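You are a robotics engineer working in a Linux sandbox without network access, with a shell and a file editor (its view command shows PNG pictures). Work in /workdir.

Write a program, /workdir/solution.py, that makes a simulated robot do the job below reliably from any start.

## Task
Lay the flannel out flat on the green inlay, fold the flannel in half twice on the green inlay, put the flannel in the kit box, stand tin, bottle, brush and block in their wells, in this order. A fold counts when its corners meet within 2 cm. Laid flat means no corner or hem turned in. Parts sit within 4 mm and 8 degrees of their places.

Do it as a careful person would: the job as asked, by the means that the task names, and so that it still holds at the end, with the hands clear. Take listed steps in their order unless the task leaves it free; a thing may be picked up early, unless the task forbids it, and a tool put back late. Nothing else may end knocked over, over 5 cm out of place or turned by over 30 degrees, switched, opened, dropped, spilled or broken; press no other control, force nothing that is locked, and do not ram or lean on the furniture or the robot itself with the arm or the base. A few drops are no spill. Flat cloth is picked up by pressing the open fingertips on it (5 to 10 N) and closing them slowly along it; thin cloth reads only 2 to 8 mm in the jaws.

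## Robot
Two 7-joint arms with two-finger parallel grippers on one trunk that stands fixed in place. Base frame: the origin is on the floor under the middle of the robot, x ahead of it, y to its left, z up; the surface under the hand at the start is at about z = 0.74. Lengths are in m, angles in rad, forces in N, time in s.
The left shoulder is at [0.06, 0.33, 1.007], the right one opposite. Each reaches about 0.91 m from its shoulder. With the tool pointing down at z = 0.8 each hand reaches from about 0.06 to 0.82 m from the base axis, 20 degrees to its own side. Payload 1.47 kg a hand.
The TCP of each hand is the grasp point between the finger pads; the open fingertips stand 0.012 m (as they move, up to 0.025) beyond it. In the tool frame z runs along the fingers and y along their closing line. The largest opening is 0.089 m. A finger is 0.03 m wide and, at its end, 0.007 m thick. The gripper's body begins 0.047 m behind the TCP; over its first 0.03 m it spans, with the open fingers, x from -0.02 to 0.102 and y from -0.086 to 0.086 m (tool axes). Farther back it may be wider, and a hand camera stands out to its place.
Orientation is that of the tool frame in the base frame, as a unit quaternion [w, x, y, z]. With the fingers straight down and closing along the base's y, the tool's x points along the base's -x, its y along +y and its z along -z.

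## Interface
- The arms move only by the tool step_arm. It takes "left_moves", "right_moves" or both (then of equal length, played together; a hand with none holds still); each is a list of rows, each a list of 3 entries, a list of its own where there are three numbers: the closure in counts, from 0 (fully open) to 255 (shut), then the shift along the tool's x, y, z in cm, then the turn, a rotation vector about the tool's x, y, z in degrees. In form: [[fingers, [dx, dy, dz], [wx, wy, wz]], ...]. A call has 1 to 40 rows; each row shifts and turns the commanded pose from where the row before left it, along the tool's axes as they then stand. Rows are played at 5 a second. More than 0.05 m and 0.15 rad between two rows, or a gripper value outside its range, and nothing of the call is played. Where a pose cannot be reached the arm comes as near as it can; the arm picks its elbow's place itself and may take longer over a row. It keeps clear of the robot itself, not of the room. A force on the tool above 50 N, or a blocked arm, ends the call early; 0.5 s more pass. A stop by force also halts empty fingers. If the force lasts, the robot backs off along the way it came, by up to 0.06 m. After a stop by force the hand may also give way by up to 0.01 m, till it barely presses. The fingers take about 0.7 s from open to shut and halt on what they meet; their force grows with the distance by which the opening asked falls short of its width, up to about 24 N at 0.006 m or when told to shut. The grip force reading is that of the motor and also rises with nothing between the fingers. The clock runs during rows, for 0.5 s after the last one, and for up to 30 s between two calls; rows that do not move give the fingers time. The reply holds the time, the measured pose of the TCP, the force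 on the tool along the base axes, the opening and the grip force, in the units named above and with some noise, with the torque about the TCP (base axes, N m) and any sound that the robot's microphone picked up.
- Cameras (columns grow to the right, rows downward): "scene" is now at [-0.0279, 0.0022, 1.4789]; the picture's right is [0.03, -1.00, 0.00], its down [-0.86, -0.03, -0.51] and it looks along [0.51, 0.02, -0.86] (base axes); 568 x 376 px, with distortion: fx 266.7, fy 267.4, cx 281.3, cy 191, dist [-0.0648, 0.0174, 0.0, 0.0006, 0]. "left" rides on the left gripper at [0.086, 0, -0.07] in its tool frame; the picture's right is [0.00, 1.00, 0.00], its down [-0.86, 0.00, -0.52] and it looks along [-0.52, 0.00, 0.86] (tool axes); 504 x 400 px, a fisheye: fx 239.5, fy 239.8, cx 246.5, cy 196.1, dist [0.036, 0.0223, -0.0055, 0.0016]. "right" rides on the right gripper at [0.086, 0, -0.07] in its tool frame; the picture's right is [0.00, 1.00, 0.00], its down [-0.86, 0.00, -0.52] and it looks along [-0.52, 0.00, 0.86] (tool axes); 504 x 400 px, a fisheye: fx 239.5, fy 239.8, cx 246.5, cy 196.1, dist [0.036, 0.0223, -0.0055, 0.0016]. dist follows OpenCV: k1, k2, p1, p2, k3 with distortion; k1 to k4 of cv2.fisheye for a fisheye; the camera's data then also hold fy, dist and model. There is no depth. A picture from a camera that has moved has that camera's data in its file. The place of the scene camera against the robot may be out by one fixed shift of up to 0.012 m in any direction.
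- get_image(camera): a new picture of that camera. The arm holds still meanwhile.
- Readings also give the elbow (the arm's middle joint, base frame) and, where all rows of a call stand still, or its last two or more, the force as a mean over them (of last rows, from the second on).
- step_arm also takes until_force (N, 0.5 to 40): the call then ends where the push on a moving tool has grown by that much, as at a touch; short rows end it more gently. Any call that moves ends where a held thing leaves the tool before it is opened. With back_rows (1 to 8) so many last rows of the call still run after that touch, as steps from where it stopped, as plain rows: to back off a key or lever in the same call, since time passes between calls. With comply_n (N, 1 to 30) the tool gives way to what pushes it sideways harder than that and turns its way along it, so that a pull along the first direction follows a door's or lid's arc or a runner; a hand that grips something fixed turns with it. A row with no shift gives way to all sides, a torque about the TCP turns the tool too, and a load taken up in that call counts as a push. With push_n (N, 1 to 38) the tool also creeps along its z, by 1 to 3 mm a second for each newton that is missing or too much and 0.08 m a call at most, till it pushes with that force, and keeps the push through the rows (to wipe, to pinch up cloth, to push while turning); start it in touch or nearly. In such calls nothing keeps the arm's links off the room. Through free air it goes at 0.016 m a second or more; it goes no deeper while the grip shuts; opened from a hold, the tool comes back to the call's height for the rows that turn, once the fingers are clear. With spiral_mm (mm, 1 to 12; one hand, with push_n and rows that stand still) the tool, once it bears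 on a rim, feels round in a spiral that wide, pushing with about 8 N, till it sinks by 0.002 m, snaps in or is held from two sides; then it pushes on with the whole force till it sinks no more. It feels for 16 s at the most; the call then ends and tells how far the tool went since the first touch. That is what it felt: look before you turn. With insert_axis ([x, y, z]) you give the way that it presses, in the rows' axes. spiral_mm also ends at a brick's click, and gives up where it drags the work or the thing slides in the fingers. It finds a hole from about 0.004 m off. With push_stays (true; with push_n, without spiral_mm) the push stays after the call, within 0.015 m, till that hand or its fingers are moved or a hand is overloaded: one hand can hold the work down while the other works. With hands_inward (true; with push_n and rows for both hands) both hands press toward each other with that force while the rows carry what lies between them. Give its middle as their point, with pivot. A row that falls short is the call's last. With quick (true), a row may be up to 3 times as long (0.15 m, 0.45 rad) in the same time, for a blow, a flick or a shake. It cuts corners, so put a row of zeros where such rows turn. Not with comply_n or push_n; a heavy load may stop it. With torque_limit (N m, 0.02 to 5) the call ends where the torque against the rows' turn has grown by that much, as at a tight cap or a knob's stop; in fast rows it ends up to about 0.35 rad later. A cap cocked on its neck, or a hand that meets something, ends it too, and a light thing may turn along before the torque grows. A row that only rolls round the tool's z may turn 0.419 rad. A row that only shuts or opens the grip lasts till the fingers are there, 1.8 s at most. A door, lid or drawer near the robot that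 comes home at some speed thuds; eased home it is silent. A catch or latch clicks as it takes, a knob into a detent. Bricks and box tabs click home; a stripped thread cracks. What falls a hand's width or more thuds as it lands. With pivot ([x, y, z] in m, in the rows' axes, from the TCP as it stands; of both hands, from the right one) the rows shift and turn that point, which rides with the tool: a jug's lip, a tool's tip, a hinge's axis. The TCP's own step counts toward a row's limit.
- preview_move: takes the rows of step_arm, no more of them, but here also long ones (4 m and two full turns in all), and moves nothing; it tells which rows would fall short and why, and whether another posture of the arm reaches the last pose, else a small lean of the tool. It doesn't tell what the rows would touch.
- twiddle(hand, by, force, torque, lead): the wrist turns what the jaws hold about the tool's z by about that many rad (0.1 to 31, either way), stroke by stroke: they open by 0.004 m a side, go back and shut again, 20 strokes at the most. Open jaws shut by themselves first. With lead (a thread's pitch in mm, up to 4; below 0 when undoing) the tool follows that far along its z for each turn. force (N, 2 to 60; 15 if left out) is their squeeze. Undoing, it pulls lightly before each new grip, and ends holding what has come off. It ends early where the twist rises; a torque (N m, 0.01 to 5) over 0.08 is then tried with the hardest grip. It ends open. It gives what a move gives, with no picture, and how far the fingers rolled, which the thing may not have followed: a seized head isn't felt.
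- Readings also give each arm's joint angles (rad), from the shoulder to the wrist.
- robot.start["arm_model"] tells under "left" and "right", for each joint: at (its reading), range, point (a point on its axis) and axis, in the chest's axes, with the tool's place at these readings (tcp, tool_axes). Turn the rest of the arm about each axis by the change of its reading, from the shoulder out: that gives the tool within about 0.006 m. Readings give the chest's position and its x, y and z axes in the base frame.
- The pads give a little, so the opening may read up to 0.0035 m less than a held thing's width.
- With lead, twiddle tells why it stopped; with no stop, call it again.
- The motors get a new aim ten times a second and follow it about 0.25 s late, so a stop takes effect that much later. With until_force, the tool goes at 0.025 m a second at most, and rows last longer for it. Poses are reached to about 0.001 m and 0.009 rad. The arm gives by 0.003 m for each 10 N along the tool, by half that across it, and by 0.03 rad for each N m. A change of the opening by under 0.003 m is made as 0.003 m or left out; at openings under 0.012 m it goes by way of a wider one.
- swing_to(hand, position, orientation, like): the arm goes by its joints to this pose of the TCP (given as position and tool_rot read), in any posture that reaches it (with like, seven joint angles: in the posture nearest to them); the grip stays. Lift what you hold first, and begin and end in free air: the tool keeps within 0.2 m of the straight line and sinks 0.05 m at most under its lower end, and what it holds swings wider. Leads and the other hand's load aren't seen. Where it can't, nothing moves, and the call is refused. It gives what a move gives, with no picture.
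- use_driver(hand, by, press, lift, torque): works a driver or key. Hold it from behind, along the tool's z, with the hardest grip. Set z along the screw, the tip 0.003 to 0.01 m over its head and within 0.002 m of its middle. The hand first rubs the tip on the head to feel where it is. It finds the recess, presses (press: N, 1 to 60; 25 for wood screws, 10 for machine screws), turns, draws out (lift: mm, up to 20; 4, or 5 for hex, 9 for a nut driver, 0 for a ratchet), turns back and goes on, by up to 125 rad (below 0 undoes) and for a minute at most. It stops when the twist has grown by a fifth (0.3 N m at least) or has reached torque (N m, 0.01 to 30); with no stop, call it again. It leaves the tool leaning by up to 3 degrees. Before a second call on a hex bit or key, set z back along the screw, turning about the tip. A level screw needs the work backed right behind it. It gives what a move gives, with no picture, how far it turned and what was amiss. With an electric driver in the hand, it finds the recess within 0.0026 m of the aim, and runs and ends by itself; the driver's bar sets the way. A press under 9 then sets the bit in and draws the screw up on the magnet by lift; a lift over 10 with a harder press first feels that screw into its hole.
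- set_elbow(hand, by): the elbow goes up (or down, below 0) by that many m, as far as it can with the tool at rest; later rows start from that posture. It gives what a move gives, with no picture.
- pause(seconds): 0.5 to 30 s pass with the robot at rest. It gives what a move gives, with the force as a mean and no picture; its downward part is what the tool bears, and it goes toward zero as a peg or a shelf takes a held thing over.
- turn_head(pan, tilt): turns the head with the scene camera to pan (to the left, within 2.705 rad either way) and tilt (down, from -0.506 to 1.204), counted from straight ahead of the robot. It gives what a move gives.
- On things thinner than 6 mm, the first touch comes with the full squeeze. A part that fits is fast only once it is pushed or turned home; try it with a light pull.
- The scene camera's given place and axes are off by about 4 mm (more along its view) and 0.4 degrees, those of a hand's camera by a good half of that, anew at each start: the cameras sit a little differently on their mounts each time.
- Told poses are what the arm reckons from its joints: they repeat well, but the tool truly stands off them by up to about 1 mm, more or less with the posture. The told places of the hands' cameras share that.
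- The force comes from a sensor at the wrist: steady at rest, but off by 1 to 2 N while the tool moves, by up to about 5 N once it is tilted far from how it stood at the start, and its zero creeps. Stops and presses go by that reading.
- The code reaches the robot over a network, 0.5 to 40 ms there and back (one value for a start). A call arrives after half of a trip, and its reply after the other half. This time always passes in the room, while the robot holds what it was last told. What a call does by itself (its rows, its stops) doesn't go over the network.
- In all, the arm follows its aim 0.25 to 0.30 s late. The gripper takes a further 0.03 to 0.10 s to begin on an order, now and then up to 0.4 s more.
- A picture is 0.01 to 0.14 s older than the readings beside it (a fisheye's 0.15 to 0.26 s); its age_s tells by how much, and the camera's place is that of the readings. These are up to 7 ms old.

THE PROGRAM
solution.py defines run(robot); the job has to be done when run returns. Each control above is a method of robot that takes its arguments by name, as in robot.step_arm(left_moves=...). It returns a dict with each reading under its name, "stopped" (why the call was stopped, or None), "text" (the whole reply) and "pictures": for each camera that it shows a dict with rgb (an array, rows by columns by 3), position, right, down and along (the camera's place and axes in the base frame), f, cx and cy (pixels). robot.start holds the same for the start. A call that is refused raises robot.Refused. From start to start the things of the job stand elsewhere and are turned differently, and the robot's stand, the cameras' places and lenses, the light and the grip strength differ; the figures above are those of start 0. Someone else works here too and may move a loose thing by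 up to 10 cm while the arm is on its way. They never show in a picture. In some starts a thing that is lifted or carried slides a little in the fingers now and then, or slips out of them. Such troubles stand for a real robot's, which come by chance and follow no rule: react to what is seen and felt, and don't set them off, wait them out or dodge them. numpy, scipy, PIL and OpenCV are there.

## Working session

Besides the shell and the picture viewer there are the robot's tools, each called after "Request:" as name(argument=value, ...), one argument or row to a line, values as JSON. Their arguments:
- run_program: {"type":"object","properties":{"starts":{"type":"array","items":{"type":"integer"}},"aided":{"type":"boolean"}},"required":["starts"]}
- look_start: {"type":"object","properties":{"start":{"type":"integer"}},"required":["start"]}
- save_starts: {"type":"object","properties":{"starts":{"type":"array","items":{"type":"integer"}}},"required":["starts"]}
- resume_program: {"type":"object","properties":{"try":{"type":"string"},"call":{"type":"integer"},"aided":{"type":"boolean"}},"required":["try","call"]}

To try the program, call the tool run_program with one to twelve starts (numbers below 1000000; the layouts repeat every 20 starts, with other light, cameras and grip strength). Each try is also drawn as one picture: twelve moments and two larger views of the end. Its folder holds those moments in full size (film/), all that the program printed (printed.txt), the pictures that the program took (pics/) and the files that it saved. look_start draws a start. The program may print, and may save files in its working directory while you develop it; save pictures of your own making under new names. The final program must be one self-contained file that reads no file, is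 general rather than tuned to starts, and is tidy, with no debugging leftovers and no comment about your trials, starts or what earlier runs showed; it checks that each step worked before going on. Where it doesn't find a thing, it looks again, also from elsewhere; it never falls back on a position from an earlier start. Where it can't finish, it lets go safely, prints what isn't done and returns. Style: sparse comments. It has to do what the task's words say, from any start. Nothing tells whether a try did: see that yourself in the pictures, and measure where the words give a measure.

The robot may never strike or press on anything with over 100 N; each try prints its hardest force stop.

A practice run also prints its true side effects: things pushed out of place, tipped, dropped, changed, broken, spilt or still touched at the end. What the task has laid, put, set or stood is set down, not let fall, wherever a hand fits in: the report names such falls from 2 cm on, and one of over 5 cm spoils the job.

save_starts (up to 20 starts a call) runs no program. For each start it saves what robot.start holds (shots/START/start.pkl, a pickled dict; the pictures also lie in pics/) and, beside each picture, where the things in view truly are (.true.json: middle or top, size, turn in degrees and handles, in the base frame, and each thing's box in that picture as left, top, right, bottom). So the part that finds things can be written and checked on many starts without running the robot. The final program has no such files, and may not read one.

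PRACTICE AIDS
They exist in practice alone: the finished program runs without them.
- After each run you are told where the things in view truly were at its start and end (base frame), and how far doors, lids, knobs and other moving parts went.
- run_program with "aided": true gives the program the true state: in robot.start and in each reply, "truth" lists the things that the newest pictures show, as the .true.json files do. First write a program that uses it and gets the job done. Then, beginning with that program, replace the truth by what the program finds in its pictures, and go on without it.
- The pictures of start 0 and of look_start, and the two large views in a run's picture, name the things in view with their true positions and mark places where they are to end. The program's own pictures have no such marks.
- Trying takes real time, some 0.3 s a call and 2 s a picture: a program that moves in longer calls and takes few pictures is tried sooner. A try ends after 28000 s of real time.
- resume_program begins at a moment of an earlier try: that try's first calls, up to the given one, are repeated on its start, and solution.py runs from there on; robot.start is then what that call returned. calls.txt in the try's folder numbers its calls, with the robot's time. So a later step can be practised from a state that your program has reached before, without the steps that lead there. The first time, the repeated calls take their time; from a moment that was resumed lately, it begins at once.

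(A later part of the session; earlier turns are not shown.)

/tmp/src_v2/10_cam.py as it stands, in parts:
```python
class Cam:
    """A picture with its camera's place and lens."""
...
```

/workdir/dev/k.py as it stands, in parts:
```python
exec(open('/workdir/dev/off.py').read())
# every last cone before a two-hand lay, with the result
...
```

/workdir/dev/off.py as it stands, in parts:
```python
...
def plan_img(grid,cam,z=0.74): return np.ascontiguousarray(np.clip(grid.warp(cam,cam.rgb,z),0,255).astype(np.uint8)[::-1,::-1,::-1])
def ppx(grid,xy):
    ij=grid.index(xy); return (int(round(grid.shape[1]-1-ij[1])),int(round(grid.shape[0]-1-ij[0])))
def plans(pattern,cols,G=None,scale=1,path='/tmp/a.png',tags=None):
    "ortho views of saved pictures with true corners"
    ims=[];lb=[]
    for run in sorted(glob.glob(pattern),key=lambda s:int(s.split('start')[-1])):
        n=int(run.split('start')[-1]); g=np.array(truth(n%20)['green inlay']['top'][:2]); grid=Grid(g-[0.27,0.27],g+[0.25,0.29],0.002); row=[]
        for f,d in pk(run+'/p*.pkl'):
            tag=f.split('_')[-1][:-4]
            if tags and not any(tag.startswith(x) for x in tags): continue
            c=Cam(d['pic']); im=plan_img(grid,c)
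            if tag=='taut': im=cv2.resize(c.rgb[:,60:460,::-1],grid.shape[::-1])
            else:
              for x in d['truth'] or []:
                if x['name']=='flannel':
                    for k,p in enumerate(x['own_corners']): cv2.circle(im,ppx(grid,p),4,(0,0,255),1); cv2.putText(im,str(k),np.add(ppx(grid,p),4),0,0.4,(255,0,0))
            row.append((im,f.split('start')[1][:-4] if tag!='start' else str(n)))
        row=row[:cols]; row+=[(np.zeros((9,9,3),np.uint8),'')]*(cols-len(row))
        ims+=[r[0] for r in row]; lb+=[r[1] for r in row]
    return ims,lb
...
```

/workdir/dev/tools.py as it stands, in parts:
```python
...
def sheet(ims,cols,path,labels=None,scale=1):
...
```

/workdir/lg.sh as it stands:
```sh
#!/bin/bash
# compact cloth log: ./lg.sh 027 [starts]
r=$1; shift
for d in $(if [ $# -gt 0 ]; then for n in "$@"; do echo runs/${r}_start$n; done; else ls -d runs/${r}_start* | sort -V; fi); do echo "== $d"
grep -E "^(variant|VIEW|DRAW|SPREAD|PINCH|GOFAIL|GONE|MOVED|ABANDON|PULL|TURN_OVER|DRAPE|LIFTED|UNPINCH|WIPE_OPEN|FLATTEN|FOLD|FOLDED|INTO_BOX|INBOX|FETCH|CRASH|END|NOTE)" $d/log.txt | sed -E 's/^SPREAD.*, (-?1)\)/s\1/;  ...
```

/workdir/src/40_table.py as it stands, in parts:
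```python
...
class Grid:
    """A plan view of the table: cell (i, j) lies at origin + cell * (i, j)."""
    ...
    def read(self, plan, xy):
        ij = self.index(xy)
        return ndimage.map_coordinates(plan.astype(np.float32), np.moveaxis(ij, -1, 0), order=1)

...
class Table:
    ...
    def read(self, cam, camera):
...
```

```bash
cd /workdir && ./lg.sh 047 29 32 34 36 38 39 | sed -E 's/NOTE //g; s/UNPINCH [0-9]+ UNPINCH [0-9]+/UN/g; s/FOLDED 1 False //g' | cut -c1-230
```

```text
== runs/047_start29
variant 4 
 43 a.32 [258,216,306,24] [317,264] b40 s28 .29 d [93,179,213,101,269,57]  P [2] D P [2] 
 64 a.74 [295,317,163,336] [434,347] b18 s15 .71 d [299,241,264,169,429,211] tuck [104,24,40,5] s-1 P [2,23] 
 79 a.84 [258,285,301,294] [404,400] b14 s16 .82 d [262,227,304,304,411,356] tuck [11,20,33,14] side 96 31 PL 
 91 a.93 [305,298,299,300] [435,414] b24 s19 .9 d [265,265,308,302,435,365] tuck [4,16,44,4] side 13 11 PL 
 101 a.94 [298,306,299,304] [438,416] b26 s18 .91 d [270,266,310,301,437,368] tuck [4,11,45,5] side 93 11 PL 
 111 a.95 [301,298,302,309] [437,419] b24 s17 .92 d [276,264,307,302,436,373] tuck [3,16,43,5] side 13 11 PL 
 121 a.95 [298,307,303,302] [438,417] b24 s18 .92 d [276,265,309,303,439,372] tuck [2,11,42,4] mid 13 9 PL 
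 131 a.96 [306,310,313,294] [442,422] b26 s18 .94 d [281,264,309,302,439,374] tuck [4,15,46,7] mid 100 8 PL 
 141 a.97 [309,302,298,319] [443,425] b28 s20 .94 d [285,261,308,304,440,375] tuck [3,11,47,6] 146 9 PL 
 153 a.99 [316,304,303,315] [440,435] b27 s19 .96 d [286,267,314,310,440,388] tuck [2,12,45,4] WIPE  
 162 a.98 [300,314,317,304] [441,433] b27 s19 .95 d [283,264,314,310,440,383] tuck [2,12,47,5] side 99 10 PL 
 177 a.98 [308,314,312,301] [437,437] b30 s22 .96 d [282,268,314,308,439,386] tuck [2,16,48,3] s1 P [23,16] 
 197 a.95 [306,315,297,300] [432,429] b34 s23 .92 d [286,261,309,297,434,378] tuck [1,9,52,1] side -90 12 PL 
 210 a.98 [318,301,301,316] [435,438] b31 s22 .95 d [287,261,310,316,438,389] tuck [1,11,49,3] side 1 10 PL 
 219 a.99 [301,317,319,300] [435,438] b31 s21 .95 d [287,261,310,316,438,389] tuck [1,12,49,3] side 86 10 PL 
 232 a.99 [313,315,311,300] [434,442] b34 s23 .95 d [287,271,314,314,443,393] tuck [2,14,51,0] WIPE  
 242 a.98 [310,312,313,298] [432,440] b31 s21 .95 d [282,268,315,314,441,389] tuck [0,18,51,0] side 0 11 PL 
 251 a.98 [311,312,313,298] [432,440] b31 s21 .95 d [282,268,315,314,441,389] tuck [0,17,52,0] P [43,2] DRAPE 261 True 
 264 a.72 [240,311,211,312] [384,384] b30 s22 .69 d [281,106,314,159,347,299] tuck [5,51,72,75] WIPE  
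 273 a.73 [236,311,215,312] [387,382] b10 s8 .7 d [304,133,314,159,346,337] tuck [2,13,71,74] TURN_OVER 273  s1 P [16,16] 
 290 a.97 [306,303,310,304] [426,439] b13 s10 .94 d [286,302,315,312,435,423] tuck [8,19,11,5] side 86 8 PL 
 303 a.98 [302,306,310,310] [428,440] b9 s14 .95 d [300,303,312,311,435,431] tuck [4,10,18,5] side 177 9 PL 
 316 a.98 [304,303,310,309] [426,442] b9 s15 .95 d [301,303,313,313,436,433] tuck [5,8,18,8] side -93 8 PL 
 329 a.98 [301,311,311,304] [431,437] b9 s14 .95 d [301,301,313,317,439,432] tuck [3,10,18,4] side 177 10 PL 
 342 a.99 [303,309,312,309] [430,442] b8 s12 .95 d [304,307,313,310,438,435] tuck [1,9,14,3] 134 7 PL trouble Trouble('time') ABANDON 351 items 1625 END 374 1671 
== runs/047_start32
variant 1 
 43 a.31 [228,271,337,1] [337,228] b55 s25 .3 d [90,184,233,117,274,107]  P [26] D P [26] 
 64 a.52 [227,306,110,371] [442,293] b15 s14 .5 d [191,293,242,280,439,92]  s-1 P [16,26] 
 82 a.98 [313,305,293,316] [452,415] b7 s6 .94 d [310,301,302,308,448,414] tuck [6,3,9,6] s1 P [19,9] 
 103 a1.00 [307,312,308,316] [451,428] b10 s9 .95 d [303,309,307,310,446,422] tuck [8,3,2,3] 137 10 PL 
 118 a1.02 [312,315,312,315] [447,439] b6 s4 .98 d [309,312,312,315,445,438] tuck [5,4,4,1] FLATTEN 118  flat 672 [[0.377,0.039,0.747],[0.686,0.055,0.741],[0.678,0.367,0.747],[0.366,0.354,0.741]] P [19,19] DRAPE 128 True 
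 131 a.52 [157,315,157,323] [359,352] b10 s7 .52 d [14,313,8,315,323,306]  FOLDED 1 True P [29,19] DRAPE 140 True 
 143 a.26 [159,151,160,165] [224,224] b8 s6 .26 d [1,13,25,33,14,32]  fold2 [[0.407,0.241,0.757],[0.408,0.241,0.756],[0.409,0.247,0.744],[0.432,0.256,0.741]] FOLDED 2 True FOLDED 2 True GOFAIL 152 [32,61] ABANDON 154 INTO_BOX 154 
 160 a.16 [107,154,93,150] [184,180] b10 s7 .16 d [17,17,25,22,7,38]  INBOX False [0.111,0.447] FOLDED 2 False FOLDED 2 False P [9] DRAW 165 False ABANDON 168 
 171 a.17 [109,159,98,152] [193,180] b8 s6 .16 d [15,17,28,26,8,41]  P [26] D P [19] D ABANDON 194 
 197 a.22 [132,145,173,149] [209,213] b21 s16 .21 d [34,71,54,24,54,31]  P [0.0102] DRAW 202 False ABANDON 205 
 208 a.22 [136,143,168,147] [212,207] b20 s14 .21 d [28,58,48,21,52,43]  P [19] D P [16] D P [19] trouble Trouble('time') ABANDON 240 items 1949 END 458 2496 
== runs/047_start34
variant 11 
 43 a.28 [228,187,279,38] [290,244] b33 s25 .26 d [126,154,211,101,277,64]  P [24] D P [19] 
 67 a.38 [278,220,63,413] [451,216] b31 s23 .37 d [205,271,249,195,426,44]  P [19] D P [19] 
 88 a.61 [257,298,151,310] [407,311] b23 s17 .6 d [253,272,155,274,427,151]  s1 P [32,24] 
 105 a.65 [273,294,143,334] [410,328] b24 s20 .63 d [256,261,145,269,413,160]  SPREAD None P [19] D P [24] 
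 126 a.33 [382,66,191,339] [448,156] b33 s14 .32 d [209,235,280,166,417,47]  P [32] DRAW 131 False ABANDON 134 
 137 a.32 [338,103,189,328] [440,142] b31 s13 .32 d [213,232,277,168,420,48]  P [24] D P [32] UN P [43] UN P [27] 
 173 a.42 [296,144,295,260] [439,208] b20 s25 .41 d [231,235,261,234,440,40]  SPREAD None P [27] DRAW 178 False ABANDON 181 trouble Trouble('time') ABANDON 181 items 1651 END 329 2100 
== runs/047_start36
variant 2 
 43 a.26 [192,195,314,41] [319,213] b32 s17 .26 d [106,179,221,104,285,83]  P [23] D P [23] 
 64 a.73 [141,343,331,313] [437,343] b42 s28 .7 d [296,287,226,191,413,184] tuck [142,29,24,1] s-1 P [2,23] 
 78 a.94 [310,311,287,304] [448,408] b15 s12 .9 d [302,305,291,257,439,374] tuck [36,5,1,8] side -97 17 PL 
 90 a.96 [308,311,302,301] [446,417] b15 s12 .92 d [307,306,285,269,443,379] tuck [39,2,1,2] side 3 10 PL 
 100 a.98 [311,307,301,313] [449,421] b16 s12 .94 d [307,310,297,268,448,385] tuck [40,2,1,1] side -96 10 PL 
 110 a.99 [305,308,311,315] [450,426] b18 s13 .96 d [310,313,292,274,450,386] tuck [41,1,1,5] 135 10 PL 
 125 a1.02 [317,315,307,313] [444,441] b20 s15 .99 d [315,317,296,276,448,401] tuck [42,0,0,5] WIPE  
 137 a1.01 [316,315,305,311] [444,438] b21 s15 .98 d [315,317,293,276,448,399] tuck [41,0,0,5] P [2,2] DRAPE 147 True 
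 150 a.73 [316,220,311,226] [395,374] b19 s15 .7 d [312,129,296,121,358,297] tuck [75,89,2,37] WIPE  
 159 a.73 [318,219,308,226] [396,372] b6 s6 .7 d [312,129,310,141,358,318] tuck [76,90,1,10] TURN_OVER 159  s-1 P [23,23] 
 174 a.96 [301,296,319,304] [430,433] b10 s7 .93 d [312,304,296,289,435,413] tuck [1,10,6,9] side -92 12 PL 
 184 a1.00 [303,314,317,305] [436,441] b9 s6 .96 d [311,306,300,300,441,419] tuck [2,9,5,14] side 178 8 PL 
 196 a1.01 [314,313,312,306] [439,442] b5 s4 .97 d [311,306,312,303,445,426] tuck [4,7,4,9] FLATTEN 196  flat 1011 [[0.687,-0.047,0.741],[0.686,0.264,0.747],[0.38,0.275,0.741],[0.385,-0.037,0.757]] P [2,2] DRAPE 206 True 
 209 a.51 [313,155,316,158] [350,352] b4 s3 .5 d [315,6,312,21,319,308]  FOLDED 1 True P [4,29] DRAPE 218 True 
 221 a.26 [157,153,158,156] [223,219] b3 s4 .26 d [5,10,24,23,13,21]  fold2 [[0.454,0.144,0.745],[0.457,0.14,0.744],[0.466,0.142,0.741],[0.462,0.133,0.763]] FOLDED 2 True FOLDED 2 True INTO_BOX 233  
 237 a.25 [154,159,155,144] [219,215] b7 s7 .26 d [6,5,24,22,8,21]  FOLDED 2 True INBOX True [0.089,0.094] items 1605 END 446 2090 
== runs/047_start38
variant 6 
 42 a.20 [260,60,160,171] [284,174] b39 s14 .19 d [106,127,176,68,231,68]  P [24] D P [2] 
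 63 a.27 [17,393,145,352] [409,338] b18 s12 .27 d [107,269,278,101,374,19]  P [28] DRAW 68 False ABANDON 71 
 74 a.29 [41,374,138,370] [414,335] b27 s13 .28 d [113,258,281,96,367,31]  P [28] DRAW 79 False ABANDON 82 
 85 a.29 [175,249,146,371] [424,218] b36 s12 .28 d [118,260,280,103,376,29]  P [24] D P [24] 
 106 a.51 [227,291,97,344] [382,317] b28 s24 .49 d [202,268,106,296,380,162]  s-1 P [15,76] 
 123 a.93 [285,304,300,311] [433,415] b24 s18 .9 d [250,268,291,310,422,363] tuck [1,2,49,10] side 94 18 PL 
 138 a.96 [313,298,296,313] [439,423] b25 s17 .93 d [277,263,290,311,430,372] tuck [1,1,50,8] side -83 12 PL 
 153 a.98 [313,310,305,306] [447,425] b22 s16 .95 d [275,274,314,310,446,379] tuck [1,1,47,2] 145 10 PL 
 169 a1.01 [314,313,308,313] [439,443] b24 s16 .98 d [275,282,314,314,441,394] tuck [1,2,50,0] WIPE  
 182 a.99 [313,313,303,310] [436,440] b22 s16 .97 d [272,278,313,315,438,392] tuck [0,2,48,1] s1 P [24,15] 
 200 a.96 [299,309,304,306] [433,429] b26 s18 .92 d [265,278,301,299,431,373] tuck [4,8,53,4] side 87 10 PL 
 215 a.98 [311,310,302,310] [436,436] b28 s19 .94 d [279,276,301,305,437,380] tuck [2,8,54,2] side -89 9 PL 
 228 a.99 [309,310,312,310] [440,438] b27 s19 .96 d [278,277,313,308,443,385] tuck [1,9,53,2] WIPE  
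 241 a1.00 [314,312,306,309] [441,436] b26 s19 .96 d [276,276,314,309,443,384] tuck [1,8,52,2] P [2,2] DRAPE 251 True 
 254 a.71 [316,220,305,221] [386,376] b21 s15 .7 d [100,284,134,310,339,295] tuck [3,42,91,89] WIPE  
 263 a.71 [315,219,311,218] [380,383] b10 s7 .69 d [110,295,133,308,334,315] tuck [5,23,95,91] WIPE  
 272 a.72 [219,316,220,309] [382,381] b4 s4 .69 d [122,304,133,308,334,330] tuck [3,5,94,90] TURN_OVER 272  s1 P [2,2] 
 289 a.96 [316,298,298,299] [426,431] b7 s8 .92 d [300,296,300,315,432,425] tuck [10,1,0,8] side -2 11 PL 
 302 a1.00 [314,307,311,305] [439,436] b4 s4 .96 d [305,314,303,315,441,434] tuck [3,0,2,6] FLATTEN 302  flat 1537 [[0.361,0.312,0.742],[0.665,0.293,0.747],[0.65,-0.021,0.745],[0.348,-3,0.748]] P [99,0.0104] DRAPE 311 True 
 314 a.51 [154,314,157,319] [350,354] b7 s5 .51 d [13,315,13,315,319,311]  FOLDED 1 True P [28,24] DRAPE 323 True 
 326 a.27 [166,163,160,159] [226,232] b15 s13 .27 d [11,21,10,18,24,17]  fold2 [[0.42,0.128,0.741],[0.409,0.127,0.741],[0.406,0.147,0.747],[0.412,0.14,0.751]] FOLDED 2 True FOLDED 2 True INTO_BOX 338  
 341 a.25 [164,156,145,157] [216,223] b15 s13 .26 d [12,29,11,16,17,27]  FOLDED 2 True INBOX True [0.096,0.086] items 1942 END 527 2294 
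== runs/047_start39
variant 10 
 40 a.32 [240,214,310,37] [327,249] b29 s19 .3 d [108,190,235,75,285,44]  P [21] D P [23] 
 61 a.52 [261,271,86,372] [415,288] b11 s23 .5 d [271,258,270,179,431,107]  s-1 P [21,23] GOFAIL 69 [21,23] ABANDON 71 
 74 a.56 [307,174,262,214] [375,309] b11 s27 .53 d [297,164,299,118,335,322]  P [21] D P [21] 
 94 a.70 [245,313,191,310] [404,352] b13 s30 .67 d [311,217,269,156,408,251]  s-1 P [21,23] 
 109 a.92 [291,304,285,310] [431,411] b19 s16 .87 d [291,301,289,270,431,380] tuck [34,3,12,10] mid 1 18 PL 
 121 a.92 [293,311,294,295] [433,409] b16 s14 .88 d [299,299,286,278,433,387] tuck [26,8,8,8] side 88 14 PL 
 133 a.96 [312,309,288,306] [438,420] b15 s13 .91 d [302,313,290,278,438,397] tuck [25,0,2,11] side -92 16 PL 
 143 a.99 [305,315,306,306] [445,426] b10 s8 .95 d [312,308,294,298,446,411] tuck [18,4,3,7] 137 9 PL 
 155 a1.02 [310,315,313,315] [445,441] b12 s9 .98 d [314,313,303,300,446,424] tuck [19,3,3,4] WIPE  
 164 a1.02 [310,316,311,312] [445,439] b11 s8 .98 d [314,313,302,299,446,423] tuck [18,4,3,5] P [21,21] DRAPE 174 True 
 177 a.77 [314,232,317,234] [394,390] b8 s6 .74 d [311,158,305,149,354,334] tuck [73,76,2,14] WIPE  
 187 a.77 [313,233,317,233] [392,391] b10 s7 .74 d [310,156,305,149,353,333] tuck [73,77,2,15] WIPE  
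 196 a.76 [310,232,318,232] [394,387] b4 s3 .74 d [310,156,309,153,353,339] tuck [73,76,3,6] TURN_OVER 196  s-1 P [23,21] 
 211 a.93 [309,307,284,296] [445,399] b14 s21 .89 d [308,265,282,294,432,379] tuck [10,42,12,16] side -8 18 PL 
 223 a.93 [294,291,312,304] [450,398] b13 s12 .9 d [311,275,288,293,438,386] tuck [7,25,13,13] side 92 14 PL 
 233 a.97 [306,297,305,310] [445,416] b4 s5 .92 d [302,313,293,293,443,405] tuck [2,1,2,12] side -90 11 PL 
 245 a.99 [309,309,315,304] [447,427] b4 s6 .95 d [311,309,301,303,445,419] tuck [3,3,4,7] side 87 8 PL 
 255 a.99 [308,304,314,309] [445,428] b3 s5 .95 d [309,314,302,300,446,420] tuck [2,4,3,7] mid 175 8 PL 
 267 a1.00 [305,315,312,312] [445,434] b5 s4 .96 d [313,307,304,302,444,422] tuck [7,4,4,8] 41 7 PL 
 277 a1.02 [312,315,316,309] [443,442] b3 s5 .98 d [315,311,309,308,445,434] tuck [3,1,4,7] FLATTEN 277  flat 1509 [[0.611,-0.013,0.744],[0.635,0.301,0.744],[0.325,0.328,0.742],[0.305,0.02,0.755]] P [23,21] DRAPE 286 True 
 289 a.52 [321,156,316,158] [352,358] b7 s5 .51 d [314,7,307,22,321,301]  FOLDED 1 True P [32,37] DRAPE 299 True 
 302 a.27 [161,160,161,155] [225,225] b3 s3 .26 d [6,11,21,18,14,19]  fold2 [[0.423,0.2,0.75],[0.426,0.197,0.746],[0.435,0.203,0.744],[0.434,0.195,0.763]] FOLDED 2 True FOLDED 2 True INTO_BOX 314  
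 317 a.27 [168,159,158,154] [228,224] b4 s7 .26 d [6,3,24,20,7,23]  FOLDED 2 True INBOX True [0.092,0.088] items 2001 END 527 2497 
```

```bash
cd /workdir && cat > dev/s.py <<'E'
exec(open('/workdir/dev/off.py').read())
# ortho views centred on the cloth: s.py run half cell cols start:call,call ...
r=sys.argv[1]; half=float(sys.argv[2]); cell=float(sys.argv[3]); cols=int(sys.argv[4]); ims=[];lb=[]
for a in sys.argv[5:]:
    n,cs=a.split(':')
    for c in cs.split(','):
        d=pickle.load(open(glob.glob('runs/%s_start%s/p%03d_*.pkl'%(r,n,int(c)))[0],'rb')); x=[x for x in d['truth'] if x['name']=='flannel'][0]
        g=np.array(x['centre'][:2]); grid=Grid(g-half,g+half,cell); i=plan_img(grid,Cam(d['pic']),x['centre'][2])
        i=np.clip((i.astype(float)-50)*1.4,0,255).astype(np.uint8)
        for k,p in enumerate(x['own_corners']): cv2.circle(i,ppx(grid,p),3,(0,0,255),1); cv2.putText(i,str(k),np.add(ppx(grid,p),4),0,0.45,(255,0,0))
        ims.append(i); lb.append('%s/%s'%(n,c))
sheet(ims,cols,'/tmp/a.png',lb,1)
E
python dev/s.py 047 0.19 0.0011 4 23:162,175 24:159,183 32:131,143 38:314,326 27:220,232 39:289,302
```

```text
(no output)
```

View /tmp/a.png

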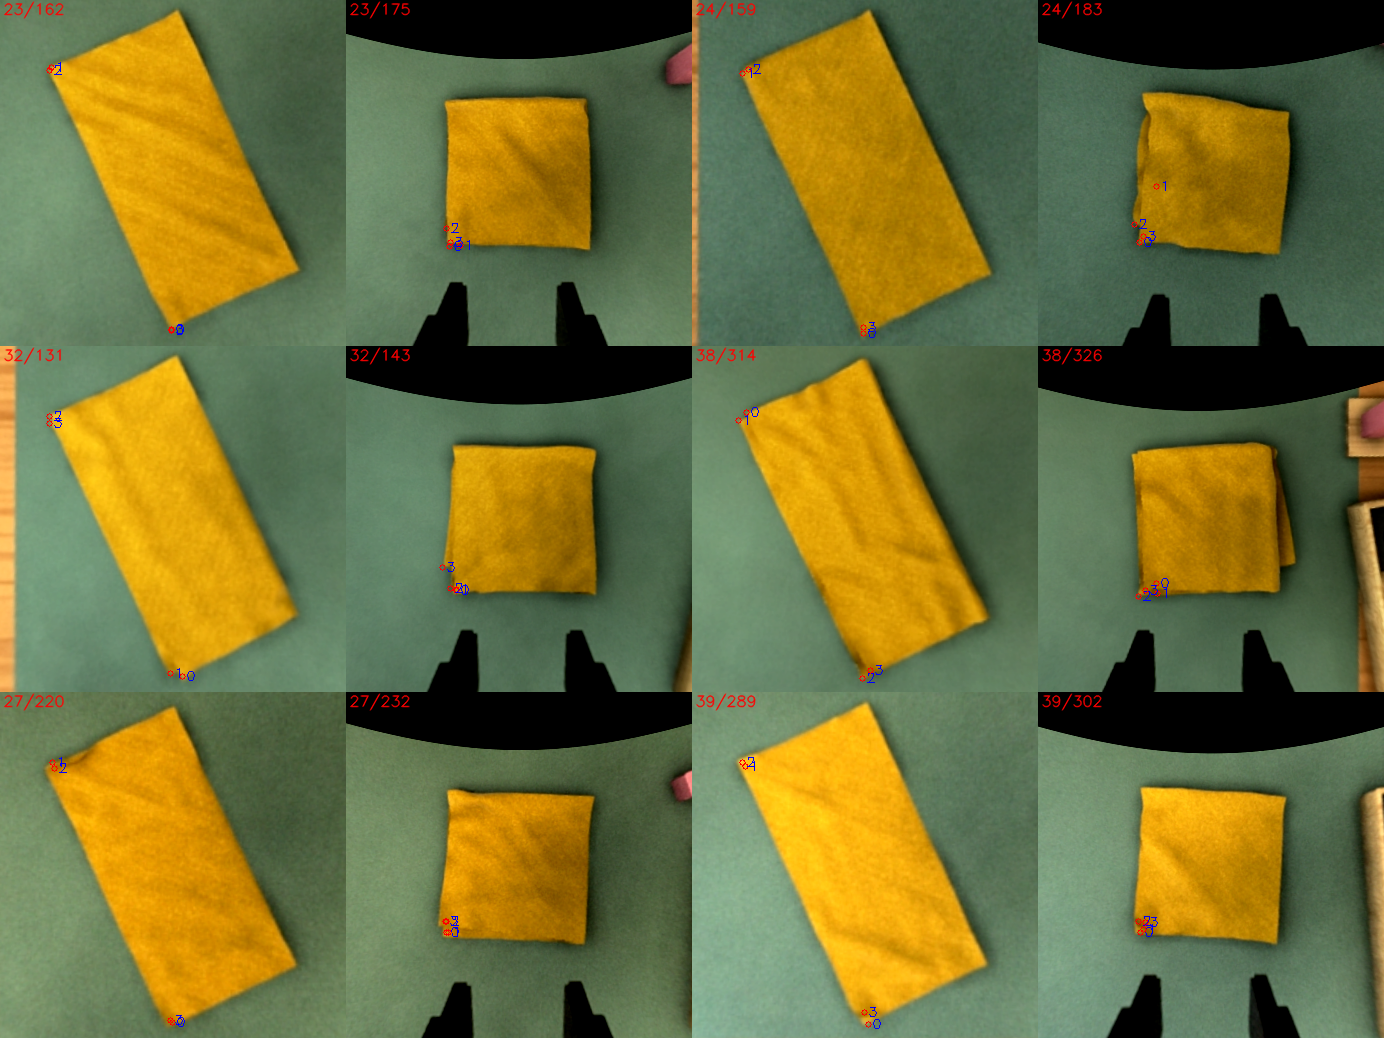

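```bash
cd /workdir && cat dev/k.py; python dev/k.py 047 18
```

```text
exec(open('/workdir/dev/off.py').read())
# every last cone before a two-hand lay, with the result
import re
ims=[];lb=[]
for run in [x for r in sys.argv[1].split(',') for x in sorted(glob.glob('runs/%s_start*'%r),key=lambda s:int(s.split('start')[-1]))]:
    n=int(run.split('start')[-1]); g=np.array(truth(n%20)['green inlay']['top'][:2]); grid=Grid(g-[0.26,0.25],g+[0.23,0.29],0.0016)
    L=open(run+'/log.txt').read().split('\n'); calls=[int(l.split()[1]) for l in L if l.startswith('VIEW')]; cones=[int(f.split('/')[-1][1:4]) for f in sorted(glob.glob(run+'/p*cone.pkl'))]
    def im(c):
        d=pickle.load(open(glob.glob(run+'/p%03d_*'%c)[0],'rb')); i=plan_img(grid,Cam(d['pic']))
        for x in d['truth'] or []:
            if x['name']=='flannel':
                for k,p in enumerate(x['own_corners']): cv2.circle(i,ppx(grid,p),4,(0,0,255),1); cv2.putText(i,str(k),np.add(ppx(grid,p),4),0,0.5,(255,0,0))
        return i
    k=0
    for a,b in zip(calls,calls[1:]):
        cs=[c for c in cones if a<c<b]
        if not cs or k>=int(sys.argv[2]): continue
        k+=1; i=im(cs[-1])
        for l in L:
            m=re.match(r'# (\d+) step_arm.*(r) \[([-.\d]+), ([-.\d]+), ([.\d]+)\]',l)
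            if m and cs[-1]<int(m[1])<b and float(m[5])<0.775: cv2.drawMarker(i,ppx(grid,np.array([float(m[3]),float(m[4])])),(255,255,255),0,12,2); break
        ims+=[i,im(b)]; lb+=['%s_%d/%d'%(run[5:8],n,cs[-1]),'']
sheet(ims,8,"/tmp/a.png",lb,0.75)
```

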